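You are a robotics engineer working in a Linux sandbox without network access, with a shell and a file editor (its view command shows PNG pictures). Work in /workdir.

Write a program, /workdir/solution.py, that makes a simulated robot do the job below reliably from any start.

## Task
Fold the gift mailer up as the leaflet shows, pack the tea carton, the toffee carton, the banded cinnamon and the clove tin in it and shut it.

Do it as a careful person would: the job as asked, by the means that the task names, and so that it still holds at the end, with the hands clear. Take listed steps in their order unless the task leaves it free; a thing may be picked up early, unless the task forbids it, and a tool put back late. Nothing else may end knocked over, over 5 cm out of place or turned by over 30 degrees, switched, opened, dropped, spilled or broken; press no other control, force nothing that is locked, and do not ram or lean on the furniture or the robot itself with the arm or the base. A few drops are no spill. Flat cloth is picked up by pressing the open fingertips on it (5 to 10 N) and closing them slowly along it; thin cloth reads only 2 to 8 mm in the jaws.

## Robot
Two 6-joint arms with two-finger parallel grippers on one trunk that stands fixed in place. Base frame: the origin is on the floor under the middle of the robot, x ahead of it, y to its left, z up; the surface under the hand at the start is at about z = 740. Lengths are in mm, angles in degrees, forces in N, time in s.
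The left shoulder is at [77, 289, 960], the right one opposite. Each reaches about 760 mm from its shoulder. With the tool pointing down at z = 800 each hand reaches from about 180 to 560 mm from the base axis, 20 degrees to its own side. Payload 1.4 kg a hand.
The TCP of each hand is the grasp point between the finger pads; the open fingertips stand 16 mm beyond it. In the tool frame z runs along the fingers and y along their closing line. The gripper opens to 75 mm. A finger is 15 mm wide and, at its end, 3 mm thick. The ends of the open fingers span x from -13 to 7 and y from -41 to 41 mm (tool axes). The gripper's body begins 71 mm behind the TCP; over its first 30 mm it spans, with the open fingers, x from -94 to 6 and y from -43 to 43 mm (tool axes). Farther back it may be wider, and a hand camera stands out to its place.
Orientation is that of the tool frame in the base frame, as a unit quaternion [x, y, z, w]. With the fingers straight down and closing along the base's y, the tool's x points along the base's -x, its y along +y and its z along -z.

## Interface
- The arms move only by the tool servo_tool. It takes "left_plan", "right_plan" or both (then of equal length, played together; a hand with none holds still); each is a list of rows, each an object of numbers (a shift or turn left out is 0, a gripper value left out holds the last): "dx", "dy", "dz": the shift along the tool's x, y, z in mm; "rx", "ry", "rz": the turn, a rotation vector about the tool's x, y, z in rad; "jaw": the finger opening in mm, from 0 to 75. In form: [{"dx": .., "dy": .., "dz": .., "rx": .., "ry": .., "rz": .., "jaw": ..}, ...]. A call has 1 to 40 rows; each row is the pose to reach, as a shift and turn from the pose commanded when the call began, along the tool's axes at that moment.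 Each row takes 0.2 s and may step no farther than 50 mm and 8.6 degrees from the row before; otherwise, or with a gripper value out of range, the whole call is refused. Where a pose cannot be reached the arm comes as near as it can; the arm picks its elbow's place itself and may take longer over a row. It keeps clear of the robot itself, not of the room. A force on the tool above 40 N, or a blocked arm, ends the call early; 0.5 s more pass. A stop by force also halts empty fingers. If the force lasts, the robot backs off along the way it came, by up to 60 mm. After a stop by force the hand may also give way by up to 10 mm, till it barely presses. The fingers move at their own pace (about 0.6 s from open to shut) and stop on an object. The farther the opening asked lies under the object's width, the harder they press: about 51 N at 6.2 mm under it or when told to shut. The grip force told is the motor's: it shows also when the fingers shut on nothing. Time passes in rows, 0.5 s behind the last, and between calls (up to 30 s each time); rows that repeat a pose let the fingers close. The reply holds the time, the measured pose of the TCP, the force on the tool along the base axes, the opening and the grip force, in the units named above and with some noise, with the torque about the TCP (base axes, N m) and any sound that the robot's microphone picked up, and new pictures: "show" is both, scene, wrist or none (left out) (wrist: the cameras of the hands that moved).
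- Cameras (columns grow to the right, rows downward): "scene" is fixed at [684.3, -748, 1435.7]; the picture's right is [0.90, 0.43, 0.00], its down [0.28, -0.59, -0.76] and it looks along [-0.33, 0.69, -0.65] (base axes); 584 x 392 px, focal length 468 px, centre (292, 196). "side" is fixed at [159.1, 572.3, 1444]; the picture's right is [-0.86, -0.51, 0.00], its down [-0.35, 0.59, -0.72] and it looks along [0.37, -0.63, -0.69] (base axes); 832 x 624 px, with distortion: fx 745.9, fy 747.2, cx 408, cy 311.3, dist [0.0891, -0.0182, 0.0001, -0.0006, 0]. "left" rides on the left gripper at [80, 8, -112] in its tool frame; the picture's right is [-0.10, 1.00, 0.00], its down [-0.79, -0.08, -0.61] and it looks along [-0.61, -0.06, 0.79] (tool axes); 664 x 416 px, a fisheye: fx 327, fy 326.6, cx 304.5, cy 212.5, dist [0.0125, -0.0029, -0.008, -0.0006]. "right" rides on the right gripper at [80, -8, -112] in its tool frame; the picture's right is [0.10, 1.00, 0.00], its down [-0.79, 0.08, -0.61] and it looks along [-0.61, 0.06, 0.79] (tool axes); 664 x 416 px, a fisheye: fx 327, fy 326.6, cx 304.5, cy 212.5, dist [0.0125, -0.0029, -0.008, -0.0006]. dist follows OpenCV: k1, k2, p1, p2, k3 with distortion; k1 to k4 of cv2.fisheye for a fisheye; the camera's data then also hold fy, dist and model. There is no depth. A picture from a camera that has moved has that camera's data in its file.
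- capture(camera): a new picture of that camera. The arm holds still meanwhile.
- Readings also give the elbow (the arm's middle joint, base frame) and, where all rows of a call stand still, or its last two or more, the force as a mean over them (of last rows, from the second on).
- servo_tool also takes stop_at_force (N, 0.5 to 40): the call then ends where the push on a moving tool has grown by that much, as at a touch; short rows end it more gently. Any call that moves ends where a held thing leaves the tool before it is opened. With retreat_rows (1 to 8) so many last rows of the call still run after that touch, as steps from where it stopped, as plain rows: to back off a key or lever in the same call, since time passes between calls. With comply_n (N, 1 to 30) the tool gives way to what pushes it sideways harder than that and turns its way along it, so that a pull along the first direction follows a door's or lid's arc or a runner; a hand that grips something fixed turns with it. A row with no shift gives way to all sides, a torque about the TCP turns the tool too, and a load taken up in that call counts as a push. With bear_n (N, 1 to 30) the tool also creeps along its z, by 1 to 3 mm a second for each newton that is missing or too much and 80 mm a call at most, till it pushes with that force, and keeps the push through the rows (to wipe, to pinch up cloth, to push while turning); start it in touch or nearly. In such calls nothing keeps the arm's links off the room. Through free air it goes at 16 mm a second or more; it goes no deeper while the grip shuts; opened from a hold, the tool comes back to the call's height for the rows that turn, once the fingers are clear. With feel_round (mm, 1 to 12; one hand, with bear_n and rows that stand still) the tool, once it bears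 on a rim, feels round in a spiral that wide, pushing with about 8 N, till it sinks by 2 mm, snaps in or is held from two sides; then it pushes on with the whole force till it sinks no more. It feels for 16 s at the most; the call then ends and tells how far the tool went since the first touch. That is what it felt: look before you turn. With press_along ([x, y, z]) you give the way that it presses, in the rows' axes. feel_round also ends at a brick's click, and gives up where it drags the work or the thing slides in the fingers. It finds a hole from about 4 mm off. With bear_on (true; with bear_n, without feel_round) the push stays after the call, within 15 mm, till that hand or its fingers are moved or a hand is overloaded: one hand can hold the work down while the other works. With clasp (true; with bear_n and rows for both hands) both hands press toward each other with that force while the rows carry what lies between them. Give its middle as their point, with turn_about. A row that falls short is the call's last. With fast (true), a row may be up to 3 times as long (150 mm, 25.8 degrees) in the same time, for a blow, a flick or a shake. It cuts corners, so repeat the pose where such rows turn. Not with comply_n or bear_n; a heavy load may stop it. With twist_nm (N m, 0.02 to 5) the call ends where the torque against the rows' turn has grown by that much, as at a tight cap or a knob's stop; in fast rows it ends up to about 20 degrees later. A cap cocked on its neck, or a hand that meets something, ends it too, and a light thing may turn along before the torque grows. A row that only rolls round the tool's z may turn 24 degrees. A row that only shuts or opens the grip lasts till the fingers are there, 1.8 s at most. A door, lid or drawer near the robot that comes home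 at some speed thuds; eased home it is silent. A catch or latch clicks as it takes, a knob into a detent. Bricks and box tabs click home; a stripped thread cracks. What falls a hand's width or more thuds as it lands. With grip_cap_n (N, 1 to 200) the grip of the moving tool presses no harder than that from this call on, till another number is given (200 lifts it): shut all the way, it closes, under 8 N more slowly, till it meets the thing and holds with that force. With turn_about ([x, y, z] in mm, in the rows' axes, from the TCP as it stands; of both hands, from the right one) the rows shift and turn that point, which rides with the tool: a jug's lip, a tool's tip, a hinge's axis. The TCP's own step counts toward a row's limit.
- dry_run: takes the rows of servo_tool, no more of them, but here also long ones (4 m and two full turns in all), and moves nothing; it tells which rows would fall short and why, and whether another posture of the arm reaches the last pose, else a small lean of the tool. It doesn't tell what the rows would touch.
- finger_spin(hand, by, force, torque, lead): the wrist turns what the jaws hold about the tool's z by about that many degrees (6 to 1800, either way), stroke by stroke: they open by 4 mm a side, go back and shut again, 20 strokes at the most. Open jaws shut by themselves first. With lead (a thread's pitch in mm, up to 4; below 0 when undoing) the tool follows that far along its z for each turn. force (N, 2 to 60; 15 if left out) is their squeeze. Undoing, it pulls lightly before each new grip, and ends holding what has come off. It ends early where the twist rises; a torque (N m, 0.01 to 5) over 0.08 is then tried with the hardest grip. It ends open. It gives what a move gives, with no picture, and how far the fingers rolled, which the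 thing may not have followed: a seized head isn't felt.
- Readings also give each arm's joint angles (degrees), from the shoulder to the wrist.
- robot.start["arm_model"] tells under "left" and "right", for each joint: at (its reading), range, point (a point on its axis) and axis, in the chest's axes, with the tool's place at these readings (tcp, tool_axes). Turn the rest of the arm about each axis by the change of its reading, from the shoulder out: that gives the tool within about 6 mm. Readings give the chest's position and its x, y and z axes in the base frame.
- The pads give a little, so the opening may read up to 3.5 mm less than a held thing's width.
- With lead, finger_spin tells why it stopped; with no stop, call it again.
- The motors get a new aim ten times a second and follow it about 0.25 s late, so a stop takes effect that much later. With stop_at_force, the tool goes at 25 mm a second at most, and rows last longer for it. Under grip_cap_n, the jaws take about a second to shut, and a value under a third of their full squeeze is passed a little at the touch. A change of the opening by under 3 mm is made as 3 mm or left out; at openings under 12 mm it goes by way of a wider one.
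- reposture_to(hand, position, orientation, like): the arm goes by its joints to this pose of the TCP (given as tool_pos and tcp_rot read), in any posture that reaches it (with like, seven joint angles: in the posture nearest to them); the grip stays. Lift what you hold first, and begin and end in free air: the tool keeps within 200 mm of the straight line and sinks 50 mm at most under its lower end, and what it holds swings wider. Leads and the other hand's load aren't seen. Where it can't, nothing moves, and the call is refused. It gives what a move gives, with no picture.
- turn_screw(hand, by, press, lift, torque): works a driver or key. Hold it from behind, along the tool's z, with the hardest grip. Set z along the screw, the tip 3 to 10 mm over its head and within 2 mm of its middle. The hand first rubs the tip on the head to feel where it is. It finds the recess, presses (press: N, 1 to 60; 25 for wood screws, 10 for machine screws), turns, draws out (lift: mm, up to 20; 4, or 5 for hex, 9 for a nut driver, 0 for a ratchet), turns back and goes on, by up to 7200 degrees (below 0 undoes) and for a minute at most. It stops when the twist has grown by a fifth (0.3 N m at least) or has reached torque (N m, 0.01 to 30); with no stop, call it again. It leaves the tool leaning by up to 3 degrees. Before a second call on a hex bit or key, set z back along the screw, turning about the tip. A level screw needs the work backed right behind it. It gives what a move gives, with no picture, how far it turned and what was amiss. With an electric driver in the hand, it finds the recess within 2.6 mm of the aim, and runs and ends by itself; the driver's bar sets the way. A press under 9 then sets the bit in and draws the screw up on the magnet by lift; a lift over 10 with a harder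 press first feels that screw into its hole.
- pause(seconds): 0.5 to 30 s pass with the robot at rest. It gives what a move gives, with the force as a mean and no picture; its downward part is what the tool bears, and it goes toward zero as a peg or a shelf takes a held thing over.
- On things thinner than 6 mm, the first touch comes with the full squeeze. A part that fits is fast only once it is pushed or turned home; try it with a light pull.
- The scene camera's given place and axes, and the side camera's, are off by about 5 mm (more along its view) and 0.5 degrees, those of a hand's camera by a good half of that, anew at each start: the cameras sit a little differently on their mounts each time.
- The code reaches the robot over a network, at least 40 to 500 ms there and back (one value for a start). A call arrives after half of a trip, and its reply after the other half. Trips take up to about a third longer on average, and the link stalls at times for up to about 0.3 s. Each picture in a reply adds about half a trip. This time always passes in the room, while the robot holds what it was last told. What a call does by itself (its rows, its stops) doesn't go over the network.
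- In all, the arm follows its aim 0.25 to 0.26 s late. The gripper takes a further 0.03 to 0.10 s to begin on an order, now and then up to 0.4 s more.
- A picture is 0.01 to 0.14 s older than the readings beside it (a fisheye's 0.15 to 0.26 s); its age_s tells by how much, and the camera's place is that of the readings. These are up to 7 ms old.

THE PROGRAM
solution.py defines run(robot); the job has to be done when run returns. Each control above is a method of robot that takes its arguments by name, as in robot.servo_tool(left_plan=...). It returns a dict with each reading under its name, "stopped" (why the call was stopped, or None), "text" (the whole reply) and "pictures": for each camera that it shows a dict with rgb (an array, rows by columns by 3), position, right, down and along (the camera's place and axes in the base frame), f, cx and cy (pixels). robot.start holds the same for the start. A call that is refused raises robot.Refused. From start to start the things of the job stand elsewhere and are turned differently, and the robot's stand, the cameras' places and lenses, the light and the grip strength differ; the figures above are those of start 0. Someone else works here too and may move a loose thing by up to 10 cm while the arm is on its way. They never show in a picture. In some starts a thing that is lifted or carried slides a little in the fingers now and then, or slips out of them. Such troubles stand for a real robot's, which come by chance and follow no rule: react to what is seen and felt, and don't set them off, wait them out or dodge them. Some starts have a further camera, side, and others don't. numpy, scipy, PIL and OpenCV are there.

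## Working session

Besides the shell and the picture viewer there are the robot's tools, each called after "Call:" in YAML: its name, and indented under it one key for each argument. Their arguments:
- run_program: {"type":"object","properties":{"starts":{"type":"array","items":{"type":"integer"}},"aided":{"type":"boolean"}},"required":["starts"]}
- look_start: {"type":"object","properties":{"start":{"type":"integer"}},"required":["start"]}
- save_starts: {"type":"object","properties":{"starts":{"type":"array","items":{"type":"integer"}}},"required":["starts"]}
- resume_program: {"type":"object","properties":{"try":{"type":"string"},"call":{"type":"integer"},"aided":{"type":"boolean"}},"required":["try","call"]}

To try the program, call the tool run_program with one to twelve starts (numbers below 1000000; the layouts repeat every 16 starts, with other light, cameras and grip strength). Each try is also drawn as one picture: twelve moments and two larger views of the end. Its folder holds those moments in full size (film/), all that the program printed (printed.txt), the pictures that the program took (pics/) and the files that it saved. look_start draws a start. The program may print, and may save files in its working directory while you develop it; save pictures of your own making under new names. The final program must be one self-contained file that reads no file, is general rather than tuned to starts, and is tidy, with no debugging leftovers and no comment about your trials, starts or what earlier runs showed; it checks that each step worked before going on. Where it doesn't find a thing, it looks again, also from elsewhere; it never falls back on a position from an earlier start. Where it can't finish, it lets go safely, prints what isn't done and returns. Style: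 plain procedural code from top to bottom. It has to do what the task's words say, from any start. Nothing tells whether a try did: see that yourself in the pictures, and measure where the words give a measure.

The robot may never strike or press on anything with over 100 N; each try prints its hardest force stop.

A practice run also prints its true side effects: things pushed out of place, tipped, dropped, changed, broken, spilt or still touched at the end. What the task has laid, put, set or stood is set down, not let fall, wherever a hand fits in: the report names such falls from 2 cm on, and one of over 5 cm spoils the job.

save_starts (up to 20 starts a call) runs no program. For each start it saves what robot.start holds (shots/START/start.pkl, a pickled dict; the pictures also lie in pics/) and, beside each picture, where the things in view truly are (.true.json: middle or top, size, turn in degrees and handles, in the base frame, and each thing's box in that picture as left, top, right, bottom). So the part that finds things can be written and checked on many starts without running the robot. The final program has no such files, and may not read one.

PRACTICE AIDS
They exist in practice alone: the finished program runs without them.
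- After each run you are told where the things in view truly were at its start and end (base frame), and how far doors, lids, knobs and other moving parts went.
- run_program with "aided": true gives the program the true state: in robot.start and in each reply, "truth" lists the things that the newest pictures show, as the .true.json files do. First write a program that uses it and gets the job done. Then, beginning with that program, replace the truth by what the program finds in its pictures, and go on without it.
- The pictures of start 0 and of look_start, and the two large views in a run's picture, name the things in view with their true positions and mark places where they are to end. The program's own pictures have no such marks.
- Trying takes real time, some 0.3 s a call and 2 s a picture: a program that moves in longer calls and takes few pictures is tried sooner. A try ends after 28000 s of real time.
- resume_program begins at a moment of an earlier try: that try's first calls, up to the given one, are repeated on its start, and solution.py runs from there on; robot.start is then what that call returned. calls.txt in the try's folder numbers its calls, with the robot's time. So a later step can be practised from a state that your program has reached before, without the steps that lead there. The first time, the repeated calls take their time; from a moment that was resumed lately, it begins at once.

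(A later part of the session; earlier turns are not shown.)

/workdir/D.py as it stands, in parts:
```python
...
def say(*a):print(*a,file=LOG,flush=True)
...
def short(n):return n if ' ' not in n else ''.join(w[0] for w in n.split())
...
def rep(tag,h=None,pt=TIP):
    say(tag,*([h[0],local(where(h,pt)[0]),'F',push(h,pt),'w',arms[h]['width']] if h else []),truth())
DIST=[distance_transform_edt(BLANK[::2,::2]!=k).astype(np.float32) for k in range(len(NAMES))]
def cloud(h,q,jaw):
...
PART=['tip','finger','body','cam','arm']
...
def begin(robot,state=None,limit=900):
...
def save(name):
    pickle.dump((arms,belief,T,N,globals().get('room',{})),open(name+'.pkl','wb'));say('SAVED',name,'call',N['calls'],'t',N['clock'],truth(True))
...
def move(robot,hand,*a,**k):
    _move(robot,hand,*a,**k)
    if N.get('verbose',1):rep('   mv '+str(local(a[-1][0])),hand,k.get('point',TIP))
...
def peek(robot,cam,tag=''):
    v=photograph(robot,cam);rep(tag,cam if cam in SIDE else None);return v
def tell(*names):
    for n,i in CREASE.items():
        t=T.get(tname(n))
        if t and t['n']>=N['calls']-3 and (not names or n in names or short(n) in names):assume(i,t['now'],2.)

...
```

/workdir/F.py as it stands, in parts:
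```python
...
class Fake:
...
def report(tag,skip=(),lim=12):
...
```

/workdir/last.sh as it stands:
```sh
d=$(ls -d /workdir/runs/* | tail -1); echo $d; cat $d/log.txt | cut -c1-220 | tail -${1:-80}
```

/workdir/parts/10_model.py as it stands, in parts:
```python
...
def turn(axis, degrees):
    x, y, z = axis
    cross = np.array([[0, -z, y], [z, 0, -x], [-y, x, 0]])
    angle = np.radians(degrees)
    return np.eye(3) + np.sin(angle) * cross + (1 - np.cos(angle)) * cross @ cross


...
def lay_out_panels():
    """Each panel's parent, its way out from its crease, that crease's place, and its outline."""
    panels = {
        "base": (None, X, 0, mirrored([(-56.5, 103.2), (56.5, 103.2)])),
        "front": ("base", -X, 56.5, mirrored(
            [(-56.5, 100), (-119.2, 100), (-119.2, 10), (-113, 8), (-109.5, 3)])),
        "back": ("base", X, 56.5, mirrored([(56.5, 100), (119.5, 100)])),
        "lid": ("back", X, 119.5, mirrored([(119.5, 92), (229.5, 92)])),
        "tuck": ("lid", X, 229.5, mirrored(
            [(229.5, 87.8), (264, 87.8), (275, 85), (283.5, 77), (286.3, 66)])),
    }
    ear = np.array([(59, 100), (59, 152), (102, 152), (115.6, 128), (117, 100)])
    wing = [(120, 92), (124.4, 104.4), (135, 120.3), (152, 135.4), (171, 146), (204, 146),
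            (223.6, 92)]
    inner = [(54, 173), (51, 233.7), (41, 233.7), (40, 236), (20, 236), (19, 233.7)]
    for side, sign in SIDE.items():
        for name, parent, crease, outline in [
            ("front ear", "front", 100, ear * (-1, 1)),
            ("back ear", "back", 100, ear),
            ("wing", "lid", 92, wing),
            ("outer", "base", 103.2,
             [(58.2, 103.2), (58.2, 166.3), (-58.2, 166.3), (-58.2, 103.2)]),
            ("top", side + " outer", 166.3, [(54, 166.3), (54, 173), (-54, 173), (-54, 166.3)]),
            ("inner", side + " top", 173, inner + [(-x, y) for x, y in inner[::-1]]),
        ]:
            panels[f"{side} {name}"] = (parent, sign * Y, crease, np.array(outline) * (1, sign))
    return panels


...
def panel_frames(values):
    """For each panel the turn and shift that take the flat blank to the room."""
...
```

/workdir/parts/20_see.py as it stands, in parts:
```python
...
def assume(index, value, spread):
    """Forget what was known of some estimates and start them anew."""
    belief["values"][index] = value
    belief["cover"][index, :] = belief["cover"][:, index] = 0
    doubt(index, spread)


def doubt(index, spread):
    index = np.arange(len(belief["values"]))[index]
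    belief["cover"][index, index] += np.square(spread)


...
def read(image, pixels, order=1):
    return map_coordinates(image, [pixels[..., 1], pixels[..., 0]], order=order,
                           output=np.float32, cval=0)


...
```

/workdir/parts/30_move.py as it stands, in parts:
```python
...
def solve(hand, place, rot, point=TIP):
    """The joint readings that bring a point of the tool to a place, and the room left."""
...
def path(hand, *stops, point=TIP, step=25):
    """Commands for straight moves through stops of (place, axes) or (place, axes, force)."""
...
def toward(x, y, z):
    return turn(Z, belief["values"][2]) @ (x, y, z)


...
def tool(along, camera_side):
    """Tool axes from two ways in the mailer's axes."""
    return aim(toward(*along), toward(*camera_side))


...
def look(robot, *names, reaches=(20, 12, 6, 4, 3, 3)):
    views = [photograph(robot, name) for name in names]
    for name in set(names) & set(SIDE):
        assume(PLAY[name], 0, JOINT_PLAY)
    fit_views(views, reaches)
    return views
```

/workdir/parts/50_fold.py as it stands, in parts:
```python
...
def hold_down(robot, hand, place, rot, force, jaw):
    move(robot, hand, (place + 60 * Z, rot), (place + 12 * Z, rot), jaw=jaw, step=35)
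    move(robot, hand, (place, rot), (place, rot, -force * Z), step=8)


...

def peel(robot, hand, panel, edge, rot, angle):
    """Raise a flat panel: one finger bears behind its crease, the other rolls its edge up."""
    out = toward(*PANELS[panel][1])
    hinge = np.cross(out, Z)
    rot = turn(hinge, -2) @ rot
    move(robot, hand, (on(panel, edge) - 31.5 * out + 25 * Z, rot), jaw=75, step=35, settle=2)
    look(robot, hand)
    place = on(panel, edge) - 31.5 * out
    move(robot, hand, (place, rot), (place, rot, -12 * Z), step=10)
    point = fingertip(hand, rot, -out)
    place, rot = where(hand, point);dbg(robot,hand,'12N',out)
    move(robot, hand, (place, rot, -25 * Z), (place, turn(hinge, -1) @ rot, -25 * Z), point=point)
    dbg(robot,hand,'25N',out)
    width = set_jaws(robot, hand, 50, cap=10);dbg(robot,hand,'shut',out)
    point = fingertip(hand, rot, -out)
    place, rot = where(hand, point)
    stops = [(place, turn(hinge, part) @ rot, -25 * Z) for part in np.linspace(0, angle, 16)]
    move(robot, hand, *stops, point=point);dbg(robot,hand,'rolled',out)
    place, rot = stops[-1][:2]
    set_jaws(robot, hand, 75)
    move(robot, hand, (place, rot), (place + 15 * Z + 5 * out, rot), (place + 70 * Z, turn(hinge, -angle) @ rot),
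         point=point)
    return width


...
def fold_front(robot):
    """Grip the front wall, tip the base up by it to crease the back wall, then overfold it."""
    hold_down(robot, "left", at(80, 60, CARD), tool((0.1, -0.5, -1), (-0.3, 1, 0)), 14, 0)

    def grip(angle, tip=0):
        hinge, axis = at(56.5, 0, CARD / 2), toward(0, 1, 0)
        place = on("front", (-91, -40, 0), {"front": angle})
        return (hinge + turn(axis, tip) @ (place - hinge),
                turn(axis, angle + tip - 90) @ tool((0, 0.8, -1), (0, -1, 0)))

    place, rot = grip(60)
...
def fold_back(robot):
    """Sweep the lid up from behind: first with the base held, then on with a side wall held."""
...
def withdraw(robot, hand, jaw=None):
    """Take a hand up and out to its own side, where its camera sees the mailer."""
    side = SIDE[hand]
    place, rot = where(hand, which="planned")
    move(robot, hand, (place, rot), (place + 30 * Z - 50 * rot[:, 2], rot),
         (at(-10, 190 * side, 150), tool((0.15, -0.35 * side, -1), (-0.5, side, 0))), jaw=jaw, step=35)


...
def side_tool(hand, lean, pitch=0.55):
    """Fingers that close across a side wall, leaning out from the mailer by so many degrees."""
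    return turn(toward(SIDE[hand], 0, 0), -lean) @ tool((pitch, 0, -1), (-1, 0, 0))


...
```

```bash
cd /workdir; cat D.py F.py; cat /tmp/seq1.py; cat solution.py
```

```text
# dev harness: wraps the robot, logs, checks clearances, saves state
import glob,pickle,signal,time,os
for _f in sorted(glob.glob('/workdir/parts/[0-8]*.py')):exec(compile(open(_f).read(),_f,'exec'))
from scipy.ndimage import distance_transform_edt
from scipy.spatial import cKDTree
np.set_printoptions(precision=1,suppress=True,linewidth=200)
LOG=open('log.txt','w');T={};N={'calls':0,'pics':0,'clock':0}
def say(*a):print(*a,file=LOG,flush=True)
ALIAS={'front':'front wall','back':'back wall','tuck':'tuck flap','outer':'outer wall','top':'wall top','inner':'inner wall','wing':'lid wing'}
def tname(n):return 'gift mailer '+' '.join(n.split()[:-1]+[ALIAS.get(n.split()[-1],n.split()[-1])])
def short(n):return n if ' ' not in n else ''.join(w[0] for w in n.split())
def truth(est=False):
    if 'gift mailer' not in T:return 'est '+str(belief['values'][:3])+' '.join(f"{short(n)}={belief['values'][i]:.0f}" for n,i in CREASE.items() if abs(belief['values'][i])>1.5)
    m=T['gift mailer'];v=belief['values']
    s=f"[{m['centre'][0]:.0f} {m['centre'][1]:.0f} {wrap(m['yaw']+90):.0f}"+(f" t{m['tilt']}" if m['tilt'] else '')+']'+(str(v[:3]) if est else '')
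    for n,i in CREASE.items():
        t=T.get(tname(n))
        if t and (abs(t['now'])>1.5 or est and abs(v[i])>1.5):s+=f" {short(n)}={t['now']:.0f}"+('' if t['n']==N['calls'] else '?')+(f"/{v[i]:.0f}" if est else '')
    return s
def local(p):return turn(Z,-belief['values'][2])@(p-at(0,0,0))
def push(h,pt=TIP):
    a=arms[h];p,R,ps,ax=forward(h,a['read']);J=np.cross(ax,p+R@pt-ps)/1000;w=1/(FRICTION*STIFFNESS)
    return turn(Z,-belief['values'][2])@np.linalg.lstsq(J*w[:,None],(a['sent']-a['read']-.7*a['way']*FRICTION)*STIFFNESS*w,rcond=None)[0]
def rep(tag,h=None,pt=TIP):
    say(tag,*([h[0],local(where(h,pt)[0]),'F',push(h,pt),'w',arms[h]['width']] if h else []),truth())
DIST=[distance_transform_edt(BLANK[::2,::2]!=k).astype(np.float32) for k in range(len(NAMES))]
def cloud(h,q,jaw):
    P=[]
    for d in np.arange(0,88,7.):
        x0=np.interp(d,[0,56,66,87],[-8,-55,-85,-94]);t=np.interp(d,[0,25,76,87],[2.5,5,24,5])
        for x in np.linspace(x0,6,int((6-x0)/10)+2):
            P+=[(x,s*(jaw/2+y),16-d,0,d>20) for s in(1,-1) for y in(0,t)]
    P+=[(x,y,z,0,2) for x in np.linspace(-94,6,9) for y in np.linspace(-43,43,8) for z in(-71,-101)]
    P+=[(-44,0,z,33,2) for z in(-110,-130,-150,-170)]+[(90,8*SIDE[h],-122,22,3)]+[(x,0,-135,7,3) for x in(0,20,40,60)]
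    P=np.array(P,float);p,R,ps,ax,_=true_tool(h,q,belief['values']);W=np.c_[p+P[:,:3]@R.T,P[:,3:]]
    for a,b,r in((5,3,36),(3,2,32)):W=np.r_[W,[np.r_[ps[a]+(ps[b]-ps[a])*t,r,4] for t in np.linspace(0,1,5 if a==5 else 9)]]
    return W
PART=['tip','finger','body','cam','arm']
def clearance(h,q,jaw,values=None):
    W=cloud(h,q,jaw);W=W[W[:,4]>0];rots,sh=panel_frames(belief['values'] if values is None else values);out=[]
    for k,n in enumerate(NAMES):
        f=(W[:,:3]-sh[k])@rots[k];c=np.clip(np.round(f[:,:2]+300),0,599).astype(int)
        d=np.hypot(DIST[k][c[:,1],c[:,0]],f[:,2])-W[:,3]-1.4;i=d.argmin();out.append((d[i],PART[int(W[i,4])],n))
    d=W[:,2]-W[:,3]-TABLE;i=d.argmin();out.append((d[i],PART[int(W[i,4])],'table'))
    d=np.hypot(np.maximum(W[:,0]-130,0),np.maximum(np.abs(W[:,2]-878)-15,0))-W[:,3];i=d.argmin();out.append((d[i],PART[int(W[i,4])],'plate'))
    return out
def apart(ql,qr):
    a,b=cloud('left',ql,arms['left']['jaw']),cloud('right',qr,arms['right']['jaw'])
    return (np.linalg.norm(a[:,None,:3]-b[None,:,:3],axis=2)-a[:,None,3]-b[None,:,3]).min()
class Wrap:
    def __init__(s,r):s.r=r;s.start=r.start;s.Refused=r.Refused;s.note(r.start)
    def note(s,r):
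        N['clock']=r.get('clock',N['clock'])
        for t in r.get('truth',[]):T[t['name']]=dict(t,n=N['calls'])
        return r
    def __getattr__(s,k):
        def f(**kw):
            r=getattr(s.r,k)(**kw);N['calls']+=1
            big={h[0]:(r[h+'_force'],np.round(arms[h]['force']).tolist()) for h in SIDE if h+'_force' in r and np.linalg.norm(r[h+'_force'])>N.get('big',32)}
            if big:say('      force',k[:5],big)
            if 'left the tool' in (r['stopped'] or ''):say('   (lost)')
            elif r['stopped'] or 'short' in r['text']:say('!!',k,r['stopped'],' | '.join(l for l in r['text'].split('\n') if not l.startswith(('left_','right_','chest','clock')))[:500])
            for l in r['text'].split('\n'):
                if 'sound' in l or 'click' in l or 'heard' in l:say('   ~~',l[:200])
            if r['stopped'] and 'left the tool' not in r['stopped']:
                for h in SIDE:
                    if h+'_joint angles' in r:
                        q=np.delete(np.array(r[h+'_joint angles'],float),2);p,R=true_tool(h,q,belief['values'])[:2];say('   at',h,local(p+R@TIP),'q',q,'F',r[h+'_force'],[(round(c[0]),)+c[1:] for c in sorted(clearance(h,q,arms[h]['width']))[:3]])
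            return s.note(r)
        return f
def begin(robot,state=None,limit=900):
    signal.alarm(limit)
    if state:
        st=pickle.load(open(state if state[0]=='/' else glob.glob(f'/workdir/runs/{state}.pkl')[0],'rb'))
        arms.update(st[0]);belief.update(st[1]);T.update(st[2]);N.update(st[3])
        if len(st)>4 and 'room' in globals():room.update(st[4])
    robot=Wrap(robot)
    if not state:
        start_belief()
        for h in SIDE:arms[h]=dict(jaw=75.)
        note_readings(robot.start)
        for h in SIDE:rest_where_read(h)
    return robot
def save(name):
    pickle.dump((arms,belief,T,N,globals().get('room',{})),open(name+'.pkl','wb'));say('SAVED',name,'call',N['calls'],'t',N['clock'],truth(True))
def overlay(view,reach=3):
    v=belief['values'];cam=true_camera(view,v);im=(255*(view['rgb'][...,::-1]/255.)**.8).astype(np.uint8).copy()
    pn,p,a,fr=visible_edges(v,cam[0])
    for q in project(view,cam,p):cv2.circle(im,tuple(np.int32(q*4+.5)),2,(0,0,255),-1,shift=2)
    pn,p,a,ms,ns,sc=match_edges(view,v,reach)
    for q,m in zip(project(view,cam,p),ms*sc):cv2.circle(im,tuple(np.int32(q*4+.5)),3,(0,255,0) if abs(m)<1.2 else (0,255,255),-1,shift=2)
    return im
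_fit=fit_views
def fit_views(views,*a,**k):
    st=pickle.dumps((belief,arms,T));r=_fit(views,*a,**k)
    for v in views:
        if 'id' not in v:
            N['pics']+=1;v['id']=N['pics']
            pickle.dump(({k:w for k,w in v.items() if k not in('hue','light','card','table')},st),open(f"v{v['id']:03d}.pk",'wb'))
        cv2.imwrite(f"o{v['id']:03d}_{v['name']}.jpg",overlay(v))
    say('  fit',[f"{v['id']}{v['name'][:2]}" for v in views],r[0],round(r[1],2),truth(True));return r
def from_truth():
    m=T['gift mailer'];assume(PLACE,[*m['centre'][:2],wrap(m['yaw']+90)],np.array([3,3,1]))

_move=move
def move(robot,hand,*a,**k):
    _move(robot,hand,*a,**k)
    if N.get('verbose',1):rep('   mv '+str(local(a[-1][0])),hand,k.get('point',TIP))
def jd(h):
    a=arms[h];say('      dq',h[0],np.round(a['sent']-a['read']-.7*a['way']*FRICTION,2),'tau',np.round(100*(a['sent']-a['read']-.7*a['way']*FRICTION)*STIFFNESS),'q',a['read'])

def peek(robot,cam,tag=''):
    v=photograph(robot,cam);rep(tag,cam if cam in SIDE else None);return v
def tell(*names):
    for n,i in CREASE.items():
        t=T.get(tname(n))
        if t and t['n']>=N['calls']-3 and (not names or n in names or short(n) in names):assume(i,t['now'],2.)

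def dbg(robot,h,tag,out):
    if not N.get('dbg'):return
    photograph(robot,h);R=where(h)[1]
    say(tag,'in',local(where(h,fingertip(h,R,-out))[0]),'out',local(where(h,fingertip(h,R,out))[0]),'w',arms[h]['width'],'F',push(h),truth())
# offline kinematic stand-in for the robot: logs reach and clearances
import sys,os;sys.path.insert(0,'/workdir');os.chdir('/tmp')
import D
from D import *
D.LOG=sys.stdout
REC=[];N['verbose']=0
_cmd=D.command
def command(hand,joints,force=NO_FORCE,point=TIP):
    c=_cmd(hand,joints,force,point);PL[c.tobytes()]=joints;return c
PL={};D.command=command
def send(robot,plans,jaws=None,settle=1,**o):
    n=max(map(len,plans.values()))
    for i in range(n):
        for h,p in plans.items():
            a=arms[h];c=p[min(i,len(p)-1)];a['sent']=c;a['read']=PL.get(c.tobytes(),a['read']);a['jaw']=(jaws or {}).get(h,a['jaw']);a['width']=a['jaw'] if 'grip_cap_n' not in o or o['grip_cap_n']>100 else robot.width(h,a['jaw'])
        for h in plans:
            q=arms[h]['read'];r=np.minimum(q-JOINT_LOW,JOINT_HIGH-q);rs=np.minimum(arms[h]['sent']-JOINT_LOW,JOINT_HIGH-arms[h]['sent'])
            REC.append((h,r.min(),r.argmin()+1,robot.clear and clearance(h,q,arms[h]['width'])[:-1]+[clearance(h,arms[h]['sent'],75)[-1]],robot.clear and min(apart(arms['left']['read'],arms['right']['read']),apart(arms['left']['sent'],arms['right']['sent']))))
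    robot.rows+=n+settle;robot.calls+=1
D.send=send
def look(robot,*names,**k):robot.pics+=len(names);return []
D.look=look;D.photograph=lambda *a:None
class Fake:
    def __init__(s,x,y,yaw,clear=True,**cr):
        s.rows=s.calls=s.pics=0;s.clear=clear;start_belief();belief['values'][:3]=x,y,yaw;REC.clear()
        for n,a in cr.items():
            for k in CREASE:
                if short(k)==n:belief['values'][CREASE[k]]=a
        for h,g in SIDE.items():
            q=inverse(h,np.array([300,280*g,950.]),TOOL_DOWN)[0];arms[h]=dict(jaw=75.,width=75.,read=q);rest_where_read(h)
    def width(s,h,j):return 66 if j==50 else max(j,2.5)
def report(tag,skip=(),lim=12):
    for h in SIDE:
        R=[r for r in REC if r[0]==h]
        if not R:continue
        m=min(R,key=lambda r:r[1]);s=f'{tag} {h[0]} n={len(R)} room {m[1]:.0f}(J{m[2]})'
        if R[0][3]:
            s+=f' apart {min(r[4] for r in R):.0f}'
            for k in range(len(R[0][3])):
                i=min(range(len(R)),key=lambda i:R[i][3][k][0]);d,p,n=R[i][3][k]
                if d<(45 if n=='plate' else lim) and short(n) not in skip:s+=f' | {short(n)} {p} {d:.0f}@{i}'
        print(s)
    REC.clear()

def cr(**k):
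    for n,a in k.items():
        for c in CREASE:
            if short(c)==n:belief['values'][CREASE[c]]=a

D.rep=lambda *a:None
def near(h,stop,pt=TIP,jaw=0,n=4):
    q=solve(h,*stop[:2],pt)[0];return ' '.join(f'{short(c[2])}:{c[1]}{c[0]:.0f}' for c in sorted(clearance(h,q,jaw))[:n])

D.peek=lambda *a:None
Fake.pause=lambda s,seconds:None
def rate(h,place,rot,pt=TIP,jaw=0,skip=(),values=None,other=True,cap=25):
    q,room=solve(h,place,rot,pt)
    if room<4:return -99,'room'
    c=[(d-(25 if n=='plate' else 0),p,n) for d,p,n in clearance(h,q,jaw,values) if short(n) not in skip]
    c.append((room*2,'room','room'))
    if other:
        o=arms[OTHER[h]]['read'];j=arms[h]['jaw'];arms[h]['jaw']=jaw;c.append((apart(*((q,o) if h=='left' else (o,q)))-10,'arm','arm'));arms[h]['jaw']=j
    m=min(c);return m[0],f'{short(m[2])}:{m[1]}'
def scan(h,place,alongs,cams,n=5,**k):
    R=[(*rate(h,place,tool(a,c),**k),a,c) for a in alongs for c in cams]
    for r in sorted(R,key=lambda r:-r[0])[:n]:print('   ',round(r[0]),r[1],np.round(r[2],2).tolist(),np.round(r[3],2).tolist())
def vals(**k):
    v=belief['values'].copy()
    for n,a in k.items():
        for c in CREASE:
            if short(c)==n:v[CREASE[c]]=a
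    return v
import sys; sys.path.insert(0,'/workdir')
from D import *
def run(robot):
    robot=begin(robot,'021_start4/b',limit=1500);N['verbose']=0
    try:
        w=fold_front(robot);peek(robot,'right',('front',w));tell()
        doubt(PLACE,(8,8,3));assume(CREASE['back'],22,10);look(robot,'right','scene');save('c')
        fold_back(robot)
        withdraw(robot,'right');withdraw(robot,'left');assume(CREASE['back'],88,5);peek(robot,'right');tell()
        doubt(PLACE,(8,8,3));look(robot,'right','left');save('d')
        for h in SIDE:
            w=peel(robot,h,f'{h} inner',(-10,233.7*SIDE[h],0),side_tool(h,0,.3),44);rep(('peel',w),h);withdraw(robot,h)
            assume(CREASE[f'{h} inner'],20,4);doubt(CREASE[f'{h} top'],2);doubt(PLACE,(3,3,1));look(robot,h)
        save('d2')
        for h in('left','right'):
            hold_base(robot,OTHER[h]);rep('hold',OTHER[h])
            for w in('back','front'):
                fold_ear(robot,h,w);assume(CREASE[f'{h} {w} ear'],90,6);doubt(PLACE,(2,2,1));doubt(CREASE[w],5)
                peek(robot,h,'ear rest')
            if h=='right':
                for w in('back','front'):nudge_wall(robot,h,w);peek(robot,h,'nudged')
            withdraw(robot,h);withdraw(robot,OTHER[h]);peek(robot,'scene');peek(robot,'left');tell()
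            look(robot,'right','left')
        hold_base(robot,'left');look(robot,'right')
        save('e')
        h='right'
        crease_side(robot,h);withdraw(robot,h);peek(robot,h,'creased');tell()
        doubt(PLACE,(3,3,1));look(robot,h,'scene')
        save('f');N['verbose']=1
        roll_side(robot,h);peek(robot,'right');save('g')
    except Trouble as e:say('TROUBLE',e)
import sys; sys.path.insert(0,'/workdir')
from D import *
def run(robot):
    robot=begin(robot,'044_start4/d',limit=1500);N['verbose']=0;N['dbg']=1
    try:
        for h in SIDE:
            w=peel(robot,h,f'{h} inner',(-10,233.7*SIDE[h],0),side_tool(h,0,.3),44);rep(('peel',w),h);withdraw(robot,h)
            doubt(PLACE,(3,3,1));tell()
    except Trouble as e:say('TROUBLE',e)
```

View /workdir/start0/pics/000_side.png

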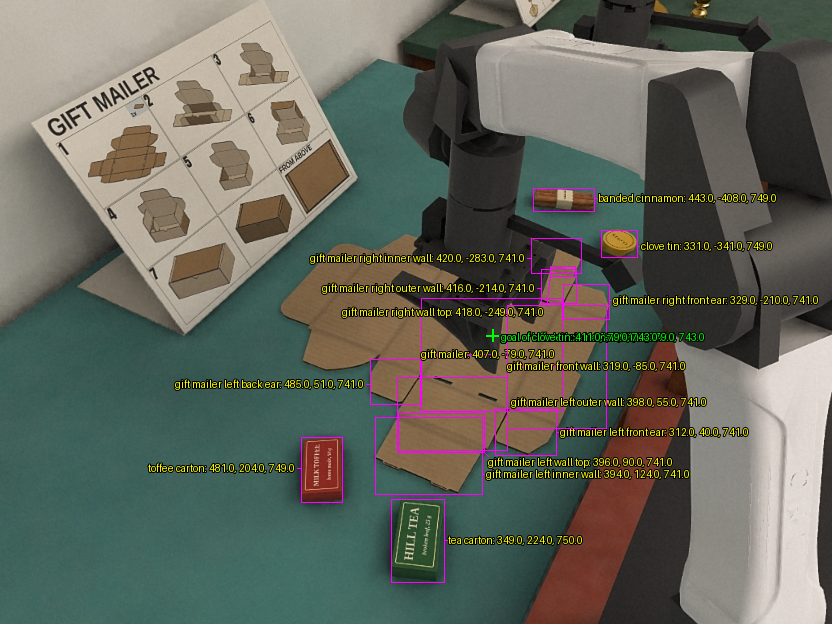

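```bash
cd /workdir; ls shots; ls shots/0 shots/0/pics; python3 -c "
import json,pickle,numpy as np
for s in sorted(map(int,__import__('os').listdir('shots'))):
    import glob
    T={}
    for f in glob.glob(f'shots/{s}/pics/*.true.json'):
        for t in json.load(open(f))['things']:T[t['name']]=t
    st=pickle.load(open(f'shots/{s}/start.pkl','rb'))
    print(s,list(st['pictures']),{n[:6]:(*np.round(t.get('centre',t.get('top'))[:2]).astype(int).tolist(),round(t.get('yaw',0))) for n,t in T.items() if not n.startswith('gift mailer ')})
"
```

```text
0
1
10
11
12
13
14
15
2
3
4
5
6
7
8
9
shots/0:
pics
start.pkl

shots/0/pics:
000_left.json
000_left.png
000_left.true.json
000_right.json
000_right.png
000_right.true.json
000_scene.json
000_scene.png
000_scene.true.json
000_side.json
000_side.png
000_side.true.json
0 ['scene', 'right', 'left', 'side'] {'gift m': (407, -79, -86), 'tea ca': (349, 224, -67), 'toffee': (481, 204, -55), 'banded': (443, -408, 21), 'clove ': (331, -341, -28)}
1 ['scene', 'right', 'left', 'side'] {'gift m': (431, -209, -68), 'tea ca': (558, 156, 133), 'toffee': (676, 64, -121), 'banded': (613, -562, -70), 'clove ': (661, -360, 131)}
2 ['scene', 'right', 'left', 'side'] {'gift m': (384, 66, -122), 'tea ca': (286, 285, 60), 'toffee': (575, 330, 11), 'banded': (357, -393, 93), 'clove ': (326, -230, -151)}
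3 ['scene', 'right', 'left', 'side'] {'gift m': (444, -171, -156), 'tea ca': (413, 346, 39), 'toffee': (295, 170, 19), 'banded': (297, -472, 49), 'clove ': (294, -359, 86)}
4 ['scene', 'right', 'left', 'side'] {'gift m': (456, -7, -88), 'tea ca': (565, 373, 68), 'toffee': (311, 275, 109), 'banded': (339, -291, 128), 'clove ': (448, -308, 89)}
5 ['scene', 'right', 'left', 'side'] {'gift m': (356, -14, -59), 'tea ca': (345, 368, -62), 'toffee': (510, 261, 28), 'banded': (490, -255, 65), 'clove ': (661, -160, -55)}
6 ['scene', 'right', 'left', 'side'] {'gift m': (573, -241, 106), 'tea ca': (610, 124, 88), 'toffee': (339, 155, -32), 'banded': (322, -471, 111), 'clove ': (409, -537, 78)}
7 ['scene', 'right', 'left', 'side'] {'gift m': (339, 65, -71), 'tea ca': (547, 317, -1), 'toffee': (419, 434, -57), 'banded': (393, -352, -138), 'clove ': (589, -178, 63)}
8 ['scene', 'right', 'left', 'side'] {'gift m': (328, -11, -110), 'tea ca': (238, 322, 132), 'toffee': (463, 426, 165), 'banded': (317, -309, 25), 'clove ': (328, -389, -161)}
9 ['scene', 'right', 'left', 'side'] {'gift m': (247, -82, -94), 'tea ca': (313, 345, 81), 'toffee': (308, 219, 25), 'banded': (482, -303, -121), 'clove ': (382, -392, -144)}
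10 ['scene', 'right', 'left', 'side'] {'gift m': (492, -68, 83), 'tea ca': (439, 275, -55), 'toffee': (566, 339, 73), 'banded': (360, -338, 104), 'clove ': (532, -465, -7)}
11 ['scene', 'right', 'left', 'side'] {'gift m': (406, 49, -133), 'tea ca': (333, 302, -142), 'toffee': (528, 308, -179), 'banded': (315, -328, 1), 'clove ': (451, -244, 107)}
12 ['scene', 'right', 'left', 'side'] {'gift m': (465, 66, -108), 'tea ca': (321, 214, 174), 'toffee': (457, 351, -58), 'banded': (714, -328, 122), 'clove ': (404, -321, -129)}
13 ['scene', 'right', 'left', 'side'] {'gift m': (307, -25, -60), 'tea ca': (235, 311, -104), 'toffee': (422, 292, -119), 'banded': (360, -445, 122), 'clove ': (253, -290, -156)}
14 ['scene', 'right', 'left', 'side'] {'gift m': (425, -103, -110), 'tea ca': (629, 51, -93), 'toffee': (483, 215, 141), 'banded': (445, -424, -157), 'clove ': (619, -329, 170)}
15 ['scene', 'right', 'left', 'side'] {'gift m': (475, -156, -21), 'tea ca': (421, 172, 80), 'toffee': (297, 303, 57), 'banded': (384, -386, -40), 'clove ': (611, -399, 102)}
```

```bash
cd /workdir; cat /tmp/t7.py; cat /tmp/t4.py; cat runs/021_start4/log.txt | head -40; ls runs/021_start4; cat runs/021_start4/solution.py 2>/dev/null | head -60
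```

```text
import sys;sys.path.insert(0,'/workdir')
from F import *
for x,yaw in ((365,0),(395,4),(395,-4)):
 r=Fake(x,0,yaw,front=20);fold_front(r);report('front',skip=[short(n) for n in NAMES])
import sys;sys.path.insert(0,'/workdir')
from F import *
for x in (370,400):
  r=Fake(x,0,0,front=88,back=88,lfe=-18,rfe=-18,lbe=-18,rbe=-18)
  peel(r,'left','left inner',(-10,233.7,0),side_tool('left',0,.3),44);report('peel');withdraw(r,'left');cr(li=18,ri=18);REC.clear()
  hold_base(r,'right');report('hold')
  for w in('back','front'):
    fold_ear(r,'left',w);report('ear '+w,skip=('lfe','lbe'));cr(**{'l'+w[0]+'e':92})
  for w in('back','front'):nudge_wall(r,'left',w);report('nudge '+w)
  withdraw(r,'left');withdraw(r,'right');report('wd')
  cr(rfe=92,rbe=92);hold_base(r,'left');report('hold')
  crease_side(r,'right');report('crease',skip=('ri','rt'));withdraw(r,'right');cr(ro=23,ri=50);roll_side(r,'right');report('roll',skip=('ri','rt','ro'))
  fit ['1le', '2ri'] 762 0.29 [456 -7 2][457.4  -7.2   2.2]
  fit ['3le', '4ri'] 755 0.39 [456 -7 2][457.5  -7.3   2.2]
[(True, array([ 0.1, -0.8,  4.8, -0.2, -0. ,  0. ])), (True, array([-1.7,  4.7,  1. , -0.3, -0.1,  0. ]))]
dn l [ -0.1 138.6   6.7] F [  0.6  -0.4 -14.3] w 0.0 [456 -7 2]
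dn r [  -1.1 -141.3    4.6] F [  0.4   0.4 -13.3] w 0.0 [456 -7 2]
  fit ['5le', '6ri'] 853 0.3 [391 -11 3][393.6 -11.6   2.9]
SAVED a call 12 t 15.4 [391 -11 3][393.6 -11.6   2.9]
   mv [ -0. 200. 130.] l [  2.3 201.3 130.9] F [-0.4 -0.2  0.4] w 75.0 [391 -11 3]
   mv [-87.7 -45.   26.4] r [-90.5 -46.9  24.2] F [ 0.1  0.6 -0.3] w 75.0 [391 -11 3]
  fit ['7ri'] 253 0.34 [391 -11 3][393.2 -11.4   2.9]
   mv [-87.7 -45.    1.4] r [-88.2 -46.5   3.6] F [  0.5   1.7 -16.3] w 74.9 [391 -11 3]
   mv [-49.5 -46.6   4.9] r [-56.3 -51.7   1.6] F [  0.4  -0.1 -25.1] w 74.3 [391 -12 3]
   mv [-62.1 -51.7   1.4] r [-55.2 -49.    2. ] F [ -1.4   0.8 -27.6] w 58.9 [389 -13 3] front=44
   mv [-62.1 -51.7   1.4] r [-59.2 -49.5   6.3] F [-1.4  0.1 -3.2] w 51.4 [390 -13 3] front=20
   mv [-62.1 -51.7  71.4] r [-60.7 -50.8  73.5] F [ 0.5  0.1 -1.5] w 75.0 [389 -13 3] front=16
('peeled', 65.5) r [-94.6 -50.1  72.9] F [ 0.3  0.2 -1.7] w 75.0 [389 -13 3] front=16
  fit ['8ri'] 329 0.4 [389 -13 3][390.4 -12.8   3.1] front=16/16
SAVED b call 23 t 44.9 [389 -13 3][390.4 -12.8   3.1] front=16/16
   mv [80.  75.  14.8] l [79.1 74.2 12.4] F [-0.2  0.1  0.6] w 0.0 [389 -13 3] front=16
   mv [80.  75.   2.8] l [77.6 76.   7.4] F [  0.7  -1.3 -18.3] w 0.0 [389 -14 3] front=16
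   mv [-74.3 -45.   31. ] r [-77.  -47.3  27.4] F [0.1 0.2 0.2] w 75.0 [389 -14 3] front=17
   mv [ 13.5 -45.  138. ] r [ -9.6 -49.7 117.5] F [2.9 1.1 9.1] w 2.7 [411 -16 7 t40] front=63 back=39 lbe=2 lw=2 lo=2
   mv [-74.3 -45.   31. ] r [-72.  -48.   32.7] F [ 0.9  0.9 -1.6] w 2.7 [391 -15 4] front=58
   mv [-109.3  -45.    91. ] r [-108.8  -42.8   92.3] F [ 0.7  0.1 -1.1] w 74.9 [392 -15 4 t6] front=31 back=6
('tipped', 2.7) r [-108.8  -42.8   92.3] F [ 0.7  0.1 -1.1] w 74.9 [392 -15 4 t6] front=31 back=6
   mv [ 80.   75.  102.8] l [ 74.5  69.2 101.5] F [0.9 1.2 0. ] w 75.0 [395 -7 3 t7] front=31 back=7
  fit ['9ri', '10le', '11sc'] 1239 0.38 [395 -7 3 t7][398.6  -4.8   3. ] front=31/42 back=7/-0
SAVED c call 35 t 72.8 [395 -7 3 t7][398.6  -4.8   3. ] front=31/42 back=7/-0
a.pkl
b.pkl
c.pkl
calls.txt
film
film.png
log.txt
o001_left.jpg
o002_right.jpg
o003_left.jpg
o004_right.jpg
o005_left.jpg
o006_right.jpg
o007_right.jpg
o008_right.jpg
o009_right.jpg
o010_left.jpg
o011_scene.jpg
pics
printed.txt
solution.py
v001.pk
v002.pk
v003.pk
v004.pk
v005.pk
v006.pk
v007.pk
v008.pk
v009.pk
v010.pk
v011.pk
import sys; sys.path.insert(0,'/workdir')
from D import *
def run(robot):
    robot=begin(robot,limit=600);from_truth()
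    Rh={h:aim(toward(.35,-.25*s,-1),toward(-1,.5*s,0)) for h,s in SIDE.items()}
    V={h:[take_view(h,robot.start['pictures'][h])] for h in SIDE}
    for k,(u,v,z) in enumerate([(-20,140,130),(0,140,40)]):
        send(robot,{h:path(h,(at(u,v*s,z),Rh[h]),step=40) for h,s in SIDE.items()})
        for w in look(robot,'left','right',reaches=(40,30,20,12,6,4,3,3)):V[w['name']].append(w)
    say([(fit_fingertips(V[h]),belief['values'][MOUNT[h]]) for h in SIDE])
    P={h:at(0,140*s,3) for h,s in SIDE.items()}
    F=12;mu=.45
    send(robot,{h:path(h,(P[h]+10*Z,Rh[h]),step=20) for h in SIDE},dict(left=0,right=0))
    send(robot,{h:path(h,(P[h],Rh[h]),(P[h],Rh[h],-F*Z),step=10) for h in SIDE});rep('dn','left');rep('dn','right')
    Q={h:P[h]-80*X for h in SIDE}
    send(robot,{h:path(h,(P[h],Rh[h],F*(-mu*X-Z)),(Q[h],Rh[h],F*(-mu*X-Z)),step=8) for h in SIDE})
    send(robot,{h:path(h,(Q[h],Rh[h]),(Q[h]+30*Z,Rh[h]),(Q[h]+130*Z,Rh[h])) for h in SIDE},dict(left=75,right=75))
    from_truth();look(robot,'left','right');save('a')
    move(robot,'left',(at(0,200,130),Rh['left']))
    w=peel(robot,'right','front',(-119.2,-45,0),tool((0,.45,-1),(0,-1,0)),44);rep(('peeled',w),'right')
    doubt(PLACE,(8,8,3));assume(CREASE['front'],19,6);look(robot,'right');save('b')
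    w=break_back_crease(robot);rep(('tipped',w),'right');lift_off(robot,'left',100,75)
    doubt(PLACE,(8,8,3));assume(CREASE['front'],28,6);assume(CREASE['back'],28,10);look(robot,'right','left','scene');save('c')
```

```bash
cd /workdir; cat runs/045_start4/log.txt | cut -c1-220; python3 - <<'E'
import re
s=open('parts/50_fold.py').read()
s=s.replace('def peel(robot, hand, panel, edge, rot, angle):','def peel(robot, hand, panel, edge, rot, angle, squeeze):')
s=s.replace('31.5 * out','32.5 * out')
s=s.replace('''    move(robot, hand, (place, rot, -25 * Z), (place, turn(hinge, -1) @ rot, -25 * Z), point=point)''','''    press = -(8 + 1.7 * squeeze) * Z
    move(robot, hand, (place, rot, press), (place, turn(hinge, -1) @ rot, press), point=point)''')
s=s.replace('cap=10);dbg','cap=squeeze);dbg').replace('@ rot, -25 * Z) for part','@ rot, press) for part')
open('parts/50_fold.py','w').write(s)
E
cat > /tmp/t8.py <<'E'
import sys;sys.path.insert(0,'/workdir')
from F import *
for x in (380,400):
  for p in (0.1,0.3):
    r=Fake(x,0,0)
    peel(r,'left','left inner',(0,233.7,0),side_tool('left',0,p),50,7);report(f'peel {x} {p}')
r=Fake(390,0,0,front=20,li=22,ri=22)
def grip(angle, tip=0):
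        hinge, axis = at(56.5, 0, CARD / 2), toward(0, 1, 0)
for al,cam,pl in [((0.1, -0.5, -1), (-0.3, 1, 0),(80,60)),((0.1, -0.5, -1), (0.1, 1, 0),(80,60)),((0, -0.5, -1), (0, 1, 0),(85,60)),((0, -0.3, -1), (0, 1, 0),(85,60)),((-0.1, -0.3, -1), (0, 1, 0),(85,60))]:
    q,room=solve('left',at(*pl,CARD),tool(al,cam));W=cloud('left',q,0)
    out=[]
    for tip in (40,50,60,70):
        rots,sh=panel_frames(belief['values']);h=at(56.5,0,1.4);R=turn(toward(0,1,0),-tip)
        P=(W[:,:3]-h)@R.T+h;best=[]
        for k,n in enumerate(NAMES):
            if n in('back','lid','tuck') or 'wing' in n or 'back ear' in n:continue
            f=(P-sh[k])@rots[k];c=np.clip(np.round(f[:,:2]+300),0,599).astype(int)
            d=np.hypot(DIST[k][c[:,1],c[:,0]],f[:,2])-W[:,3]-1.4;i=d.argmin();best.append((round(d[i]),PART[int(W[i,4])],short(n)))
        out.append(min(best))
    print(al,cam,pl,round(room),out)
E
python3 /tmp/t8.py
```

```text
  fit ['15le'] 206 0.59 [401 -13 5][403.2 -12.9   5. ] front=72?/73 back=150?/89 lid=1?/2 lbe=-16/-16 rbe=-16?/-16
12N in [-14.9 164.2   5.1] out [-15.1 241.1   2.6] w 74.5 F [  0.9  -0.1 -14.8] [401 -13 5] front=72? back=150? lbe=-16 rbe=-16?
25N in [-18.3 168.4   2.3] out [-18.7 245.1   1.2] w 74.3 F [  0.1   3.9 -23.8] [401 -13 5] front=72? back=150? lbe=-16 rbe=-16?
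shut in [-18.8 172.8   2.2] out [-19.1 244.2   1.2] w 69.0 F [ -0.1   3.9 -22.6] [401 -10 5] front=72? back=150? lbe=-16 rbe=-16?
rolled in [-15.3 168.8   6.5] out [-15.4 215.3  49.2] w 60.8 F [  0.8   3.6 -24.8] [401 -13 5] front=72? back=150? lbe=-16 li=47 rbe=-16?
('peel', 69.0) l [-18.7 210.7  70.9] F [-0.4 -0.5  1.1] w 74.8 [398 -7 6] front=72? back=150? lbe=-16 li=19 rbe=-16?
  fit ['16ri'] 260 0.45 [398 -7 6][401.6  -8.9   5.4] front=72?/73 back=150?/89 lid=1?/2 lbe=-16?/-17 li=19/19 rbe=-16/-16
12N in [ -11.8 -163.8    4.7] out [ -12.3 -241.1    2.4] w 74.9 F [  0.5   0.2 -13.7] [398 -7 6] front=72? back=150? lbe=-16? li=19 rbe=-16
25N in [ -16.1 -166.5    1.5] out [ -16.8 -243.8    0.3] w 75.0 F [  0.1  -4.1 -24.2] [398 -7 6] front=72? back=150? lbe=-16? li=19 rbe=-16
shut in [ -15.4 -173.8    2. ] out [ -15.8 -239.3    0.6] w 63.1 F [ -0.1  -4.2 -23.4] [398 -10 6] front=72? back=150? lbe=-16? li=19 rbe=-16
rolled in [  22.8 -142.3    5.2] out [  17.9 -189.7   37.4] w 55.2 F [ -0.7  -4.1 -21.5] [399 25 13] front=72? back=150? lbe=-16 li=19 rbe=-16 ri=38
('peel', 63.1) r [ -15.5 -207.3   72.3] F [-0.2  0.2  0.7] w 75.0 [386 1 8] front=72? back=150? lbe=-16 li=19 rbe=-16 rt=-2 ri=11
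peel 380 0.1 l n=64 room 17(J4) apart 224 | lo finger 8@49 | table finger 11@49
peel 380 0.3 l n=64 room 28(J4) apart 224 | lo finger 7@45 | table finger 10@45
peel 400 0.1 l n=64 room 15(J4) apart 230 | lo finger 8@40 | table finger 11@40
peel 400 0.3 l n=64 room 28(J4) apart 226 | lo finger 7@45 | table finger 10@45
(0.1, -0.5, -1) (-0.3, 1, 0) (80, 60) 62 [(17, 'tip', 'base'), (11, 'cam', 'li'), (-1, 'cam', 'li'), (-13, 'cam', 'li')]
(0.1, -0.5, -1) (0.1, 1, 0) (80, 60) 51 [(19, 'tip', 'base'), (19, 'tip', 'base'), (11, 'body', 'lo'), (-1, 'body', 'base')]
(0, -0.5, -1) (0, 1, 0) (85, 60) 54 [(25, 'tip', 'base'), (24, 'tip', 'base'), (24, 'body', 'base'), (11, 'body', 'lo')]
(0, -0.3, -1) (0, 1, 0) (85, 60) 46 [(25, 'tip', 'base'), (25, 'tip', 'base'), (25, 'tip', 'base'), (13, 'body', 'base')]
(-0.1, -0.3, -1) (0, 1, 0) (85, 60) 35 [(25, 'tip', 'base'), (24, 'tip', 'base'), (25, 'tip', 'base'), (22, 'body', 'base')]
```

```bash
cd /workdir; python3 - <<'E'
s=open('parts/50_fold.py').read()
s=s.replace('hold_down(robot, "left", at(80, 60, CARD), tool((0.1, -0.5, -1), (-0.3, 1, 0)), 14, 0)','hold_down(robot, "left", at(83, 60, CARD), tool((-0.05, -0.4, -1), (0, 1, 0)), 14, 0)')
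open('parts/50_fold.py','w').write(s)
E
cat > solution.py <<'E'
import sys; sys.path.insert(0,'/workdir')
from D import *
def run(robot):
    robot=begin(robot,'021_start4/a',limit=1500);N['verbose']=0;N['dbg']=1
    try:
        for h in SIDE:
            withdraw(robot,OTHER[h])
            w=peel(robot,h,f'{h} inner',(0,233.7*SIDE[h],0),side_tool(h,0,.2),52,7);rep(('peel',w),h);withdraw(robot,h)
            assume(CREASE[f'{h} inner'],20,4);doubt(CREASE[f'{h} top'],2);doubt(PLACE,(3,3,1));look(robot,h)
        w=peel(robot,'right','front',(-119.2,-45,0),tool((0,.45,-1),(0,-1,0)),44,10);rep(('peeled',w),'right')
        doubt(PLACE,(8,8,3));assume(CREASE['front'],19,6);look(robot,'right');save('b')
        w=fold_front(robot);peek(robot,'right',('front',w));tell()
        doubt(PLACE,(8,8,3));assume(CREASE['back'],22,10);look(robot,'right','scene');save('c')
        fold_back(robot)
        withdraw(robot,'right');withdraw(robot,'left');assume(CREASE['back'],88,5);peek(robot,'right');peek(robot,'scene');tell()
        doubt(PLACE,(8,8,3));look(robot,'right','left');save('d')
    except Trouble as e:say('TROUBLE',e)
E
```

```text
(no output)
```

Call:
resume_program:
  try: "021_start4"
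  call: 12
  aided: true

```text
start 4: the program ran to its end; ended at 227 s after 83 calls; force stops 0; side effects: none; picture: runs/046_start4/film.png
truly, at the start (base frame, mm): gift mailer middle [456.0, -7.0, 741.0], turned -88.0 degrees; tea carton middle [565.0, 373.0, 750.0], turned 68.0 degrees; gift mailer inside top [460.0, -7.0, 743.0], turned -88.0 degrees; toffee carton middle [311.0, 275.0, 749.0], turned 109.0 degrees; banded cinnamon middle [339.0, -291.0, 749.0], turned 128.0 degrees; clove tin middle [448.0, -308.0, 749.0], turned 89.0 degrees; gift mailer left front ear middle [364.0, 114.0, 741.0], turned to -0.0 degrees (shut 90.0, open 0.0); gift mailer left inner wall middle [447.0, 197.0, 741.0], turned to 0.0 degrees (shut 90.0, open 0.0); gift mailer left wall top middle [449.0, 163.0, 741.0], turned to 0.0 degrees (shut 90.0, open 0.0); gift mailer right front ear middle [375.0, -135.0, 741.0], turned to -0.0 degrees (shut 90.0, open 0.0); gift mailer left outer wall middle [450.0, 128.0, 741.0], turned to -0.0 degrees (shut 90.0, open 0.0); gift mailer front wall middle [368.0, -11.0, 741.0], turned to 0.0 degrees (shut 90.0, open 0.0); gift mailer right outer wall middle [462.0, -142.0, 741.0], turned to -0.0 degrees (shut 90.0, open 0.0); gift mailer right wall top middle [463.0, -176.0, 741.0], turned to 0.0 degrees (shut 90.0, open 0.0); gift mailer right inner wall middle [465.0, -211.0, 741.0], turned to 0.0 degrees (shut 90.0, open 0.0); gift mailer left back ear middle [537.0, 122.0, 741.0], turned to 0.0 degrees (shut 90.0, open 0.0)
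truly, at the end (base frame, mm): gift mailer middle [396.0, -2.0, 741.0], turned -86.0 degrees; tea carton middle [565.0, 373.0, 750.0], turned 68.0 degrees; gift mailer inside top [400.0, -2.0, 743.0], turned -86.0 degrees; toffee carton middle [311.0, 275.0, 749.0], turned 109.0 degrees; banded cinnamon middle [339.0, -291.0, 749.0], turned 128.0 degrees; clove tin middle [448.0, -308.0, 749.0], turned 89.0 degrees; gift mailer right lid wing middle [463.0, -113.0, 860.0], turned to 0.2 degrees (shut 90.0, open 0.0); gift mailer left lid wing middle [447.0, 117.0, 860.0], turned to 0.3 degrees (shut 90.0, open 0.0); gift mailer right inner wall middle [410.0, -203.0, 755.0], turned to 23.3 degrees (shut 90.0, open 0.0); gift mailer right front ear middle [340.0, -130.0, 771.0], turned to -17.6 degrees (shut 90.0, open 0.0); gift mailer left inner wall middle [381.0, 201.0, 748.0], turned to 13.0 degrees (shut 90.0, open 0.0); gift mailer left front ear middle [322.0, 117.0, 771.0], turned to -17.6 degrees (shut 90.0, open 0.0); gift mailer right wall top middle [408.0, -172.0, 742.0], turned to 0.7 degrees (shut 90.0, open 0.0); gift mailer left wall top middle [384.0, 167.0, 742.0], turned to -1.4 degrees (shut 90.0, open 0.0); gift mailer right back ear middle [468.0, -121.0, 771.0], turned to -14.3 degrees (shut 90.0, open 0.0); gift mailer left back ear middle [451.0, 126.0, 771.0], turned to -14.3 degrees (shut 90.0, open 0.0)
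truly, parts that move: gift mailer left front ear turns from 90 (shut) to 0 (open) degrees: -0 at the start, -37.9 to 0.3 on the way, -17.6 at the end; gift mailer left inner wall turns from 90 (shut) to 0 (open) degrees: 0 at the start, 0 to 53.4 on the way, 13 at the end; gift mailer left wall top turns from 90 (shut) to 0 (open) degrees: 0 at the start, -5.5 to 1.1 on the way, -1.4 at the end; gift mailer right front ear turns from 90 (shut) to 0 (open) degrees: -0 at the start, -37.9 to 0.1 on the way, -17.6 at the end; gift mailer left outer wall turns from 90 (shut) to 0 (open) degrees: -0 at the start, -1.1 to 2.4 on the way, -1.1 at the end; gift mailer front wall turns from 90 (shut) to 0 (open) degrees: 0 at the start, 0 to 149.6 on the way, 87.7 at the end; gift mailer right outer wall turns from 90 (shut) to 0 (open) degrees: -0 at the start, -0.1 to 0.8 on the way, 0 at the end; gift mailer right wall top turns from 90 (shut) to 0 (open) degrees: 0 at the start, -0.3 to 1 on the way, 0.7 at the end
```

```bash
cd /workdir; ./last.sh 60 | cut -c1-230
```

```text
/workdir/runs/046_start4
  fit ['7le'] 220 0.3 [391 -11 3][393.6 -11.4   2.8]
12N in [ -2.3 165.    4.9] out [ -2.7 242.1   2.4] w 74.8 F [  0.4  -0.2 -14. ] [391 -11 3]
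25N in [ -2.9 166.3   3.3] out [ -3.3 243.5   1.8] w 74.8 F [  0.1   2.9 -19.8] [391 -11 3]
shut in [ -2.9 174.9   3.2] out [ -3.4 240.4   1.7] w 63.1 F [  0.    3.  -18.8] [390 -7 3]
rolled in [ -2.6 173.9   7.2] out [ -3.1 211.5  52. ] w 56.1 F [  0.7   1.8 -19. ] [391 -9 3] li=53
('peel', 63.1) l [ -3.  208.7  71.5] F [ 0.  -0.2 -0. ] w 75.0 [389 -4 4] li=23
  fit ['8le'] 434 0.24 [389 -4 4][389.9  -6.5   3.6] li=23/23
  fit ['9ri'] 296 0.32 [389 -4 4][390.6  -5.7   3.8] li=23/23
12N in [  -0.7 -162.3    4.6] out [  -1.3 -239.7    2.3] w 75.0 F [  0.4   0.3 -14.3] [389 -4 4] li=23
25N in [  -1.8 -164.2    2.6] out [  -2.7 -241.5    1.1] w 75.0 F [  0.2  -3.  -19.9] [389 -4 4] li=23
shut in [  -1.6 -169.2    3.3] out [  -2.4 -238.1    1.5] w 66.5 F [  0.2  -3.2 -19.7] [388 -7 4] li=23
rolled in [  -2.7 -170.6    4.8] out [  -3.2 -208.2   49.3] w 55.9 F [  0.5  -1.1 -17.5] [388 -4 4] li=23 ri=53
('peel', 66.5) r [  -1.6 -204.4   72.8] F [-0.1  0.2  0.3] w 74.8 [387 -6 4] li=23 ri=24
  fit ['10ri'] 414 0.25 [387 -6 4][389.   -4.5   3.3] li=23/23 ri=24/23
  fit ['11ri'] 252 0.32 [387 -6 4][388.4  -4.4   3.4] li=23/23 ri=24/23
12N in [-50.6 -46.5   5.2] out [-127.7  -46.3    2.7] w 74.8 F [  0.5   1.2 -15.1] [387 -6 4] li=23 ri=24
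25N in [-57.4 -50.5   1.4] out [-134.3  -50.1    0.3] w 74.5 F [ -3.8   0.1 -23.5] [387 -6 4] li=23 ri=24
shut in [-61.8 -51.2   1.5] out [-129.6  -50.1    0.3] w 65.4 F [ -4.   -0.1 -22.6] [384 -7 3] li=23 ri=24
rolled in [-58.1 -47.7   4.1] out [-104.   -47.    45.1] w 59.1 F [ -2.7   0.4 -23.9] [384 -7 3] front=44 li=23 ri=24
('peeled', 65.4) r [-95.2 -48.9  71.9] F [ 0.1 -0.1 -0.5] w 75.0 [382 -8 3] front=16 li=23 ri=24
  fit ['12ri'] 325 0.45 [382 -8 3][383.6  -6.3   3.1] front=16/16 li=23/23 ri=24/23
SAVED b call 55 t 107.2 [382 -8 3][383.6  -6.3   3.1] front=16/16 li=23/23 ri=24/23
  fit ['13le', '14ri'] 465 0.6 [396 -2 3][396.   -2.5   3.4] front=56/57 back=23/22 li=23/23 ri=23?/23
front max r [-10.9 -42.2  20.2] F [  5.7   0.5 -18.3] w 21.0 [396 -3 3] front=150 back=22 lfe=-38 li=23? rfe=-38 ri=23?
('front', 6.2) r [-55.8 -39.9 120. ] F [ 0.2  0.4 -0.5] w 34.9 [396 -3 3] front=89 back=22 lfe=-18 li=23 rfe=-18 ri=23?
  fit ['15ri', '16sc'] 918 0.36 [396 -3 3][398.8  -0.6   3.4] front=89/88 back=22/22 lfe=-18/-17 li=23/23 rfe=-18/-18 ri=23?/22
SAVED c call 77 t 163.2 [396 -3 3][398.8  -0.6   3.4] front=89/88 back=22/22 lfe=-18/-17 li=23/23 rfe=-18/-18 ri=23?/22
back max [396 -2 4] front=88 back=149 lid=3 lfe=-18? lt=-5 li=4 rfe=-18 rbe=-31 ri=23?
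 r [ -10.8 -188.1  150.8] F [ 0.1 -0.1  0. ] w 0.0 [396 -2 4] front=88? back=149? lfe=-18 lbe=-14 li=13 rfe=-18 rbe=-14 ri=23
 [396 -2 4] front=88? back=149? lfe=-18 lbe=-14 li=13 rfe=-18 rbe=-14 ri=23
  fit ['17ri', '18le'] 740 0.41 [396 -2 4][396.9  -2.7   3.9] front=88?/88 back=149?/89 lfe=-18/-18 lbe=-14/-14 li=13/13 rfe=-18/-17 rbe=-14/-14 ri=23/24
SAVED d call 95 t 226.4 [396 -2 4][396.9  -2.7   3.9] front=88?/88 back=149?/89 lfe=-18/-18 lbe=-14/-14 li=13/13 rfe=-18/-17 rbe=-14/-14 ri=23/24
```

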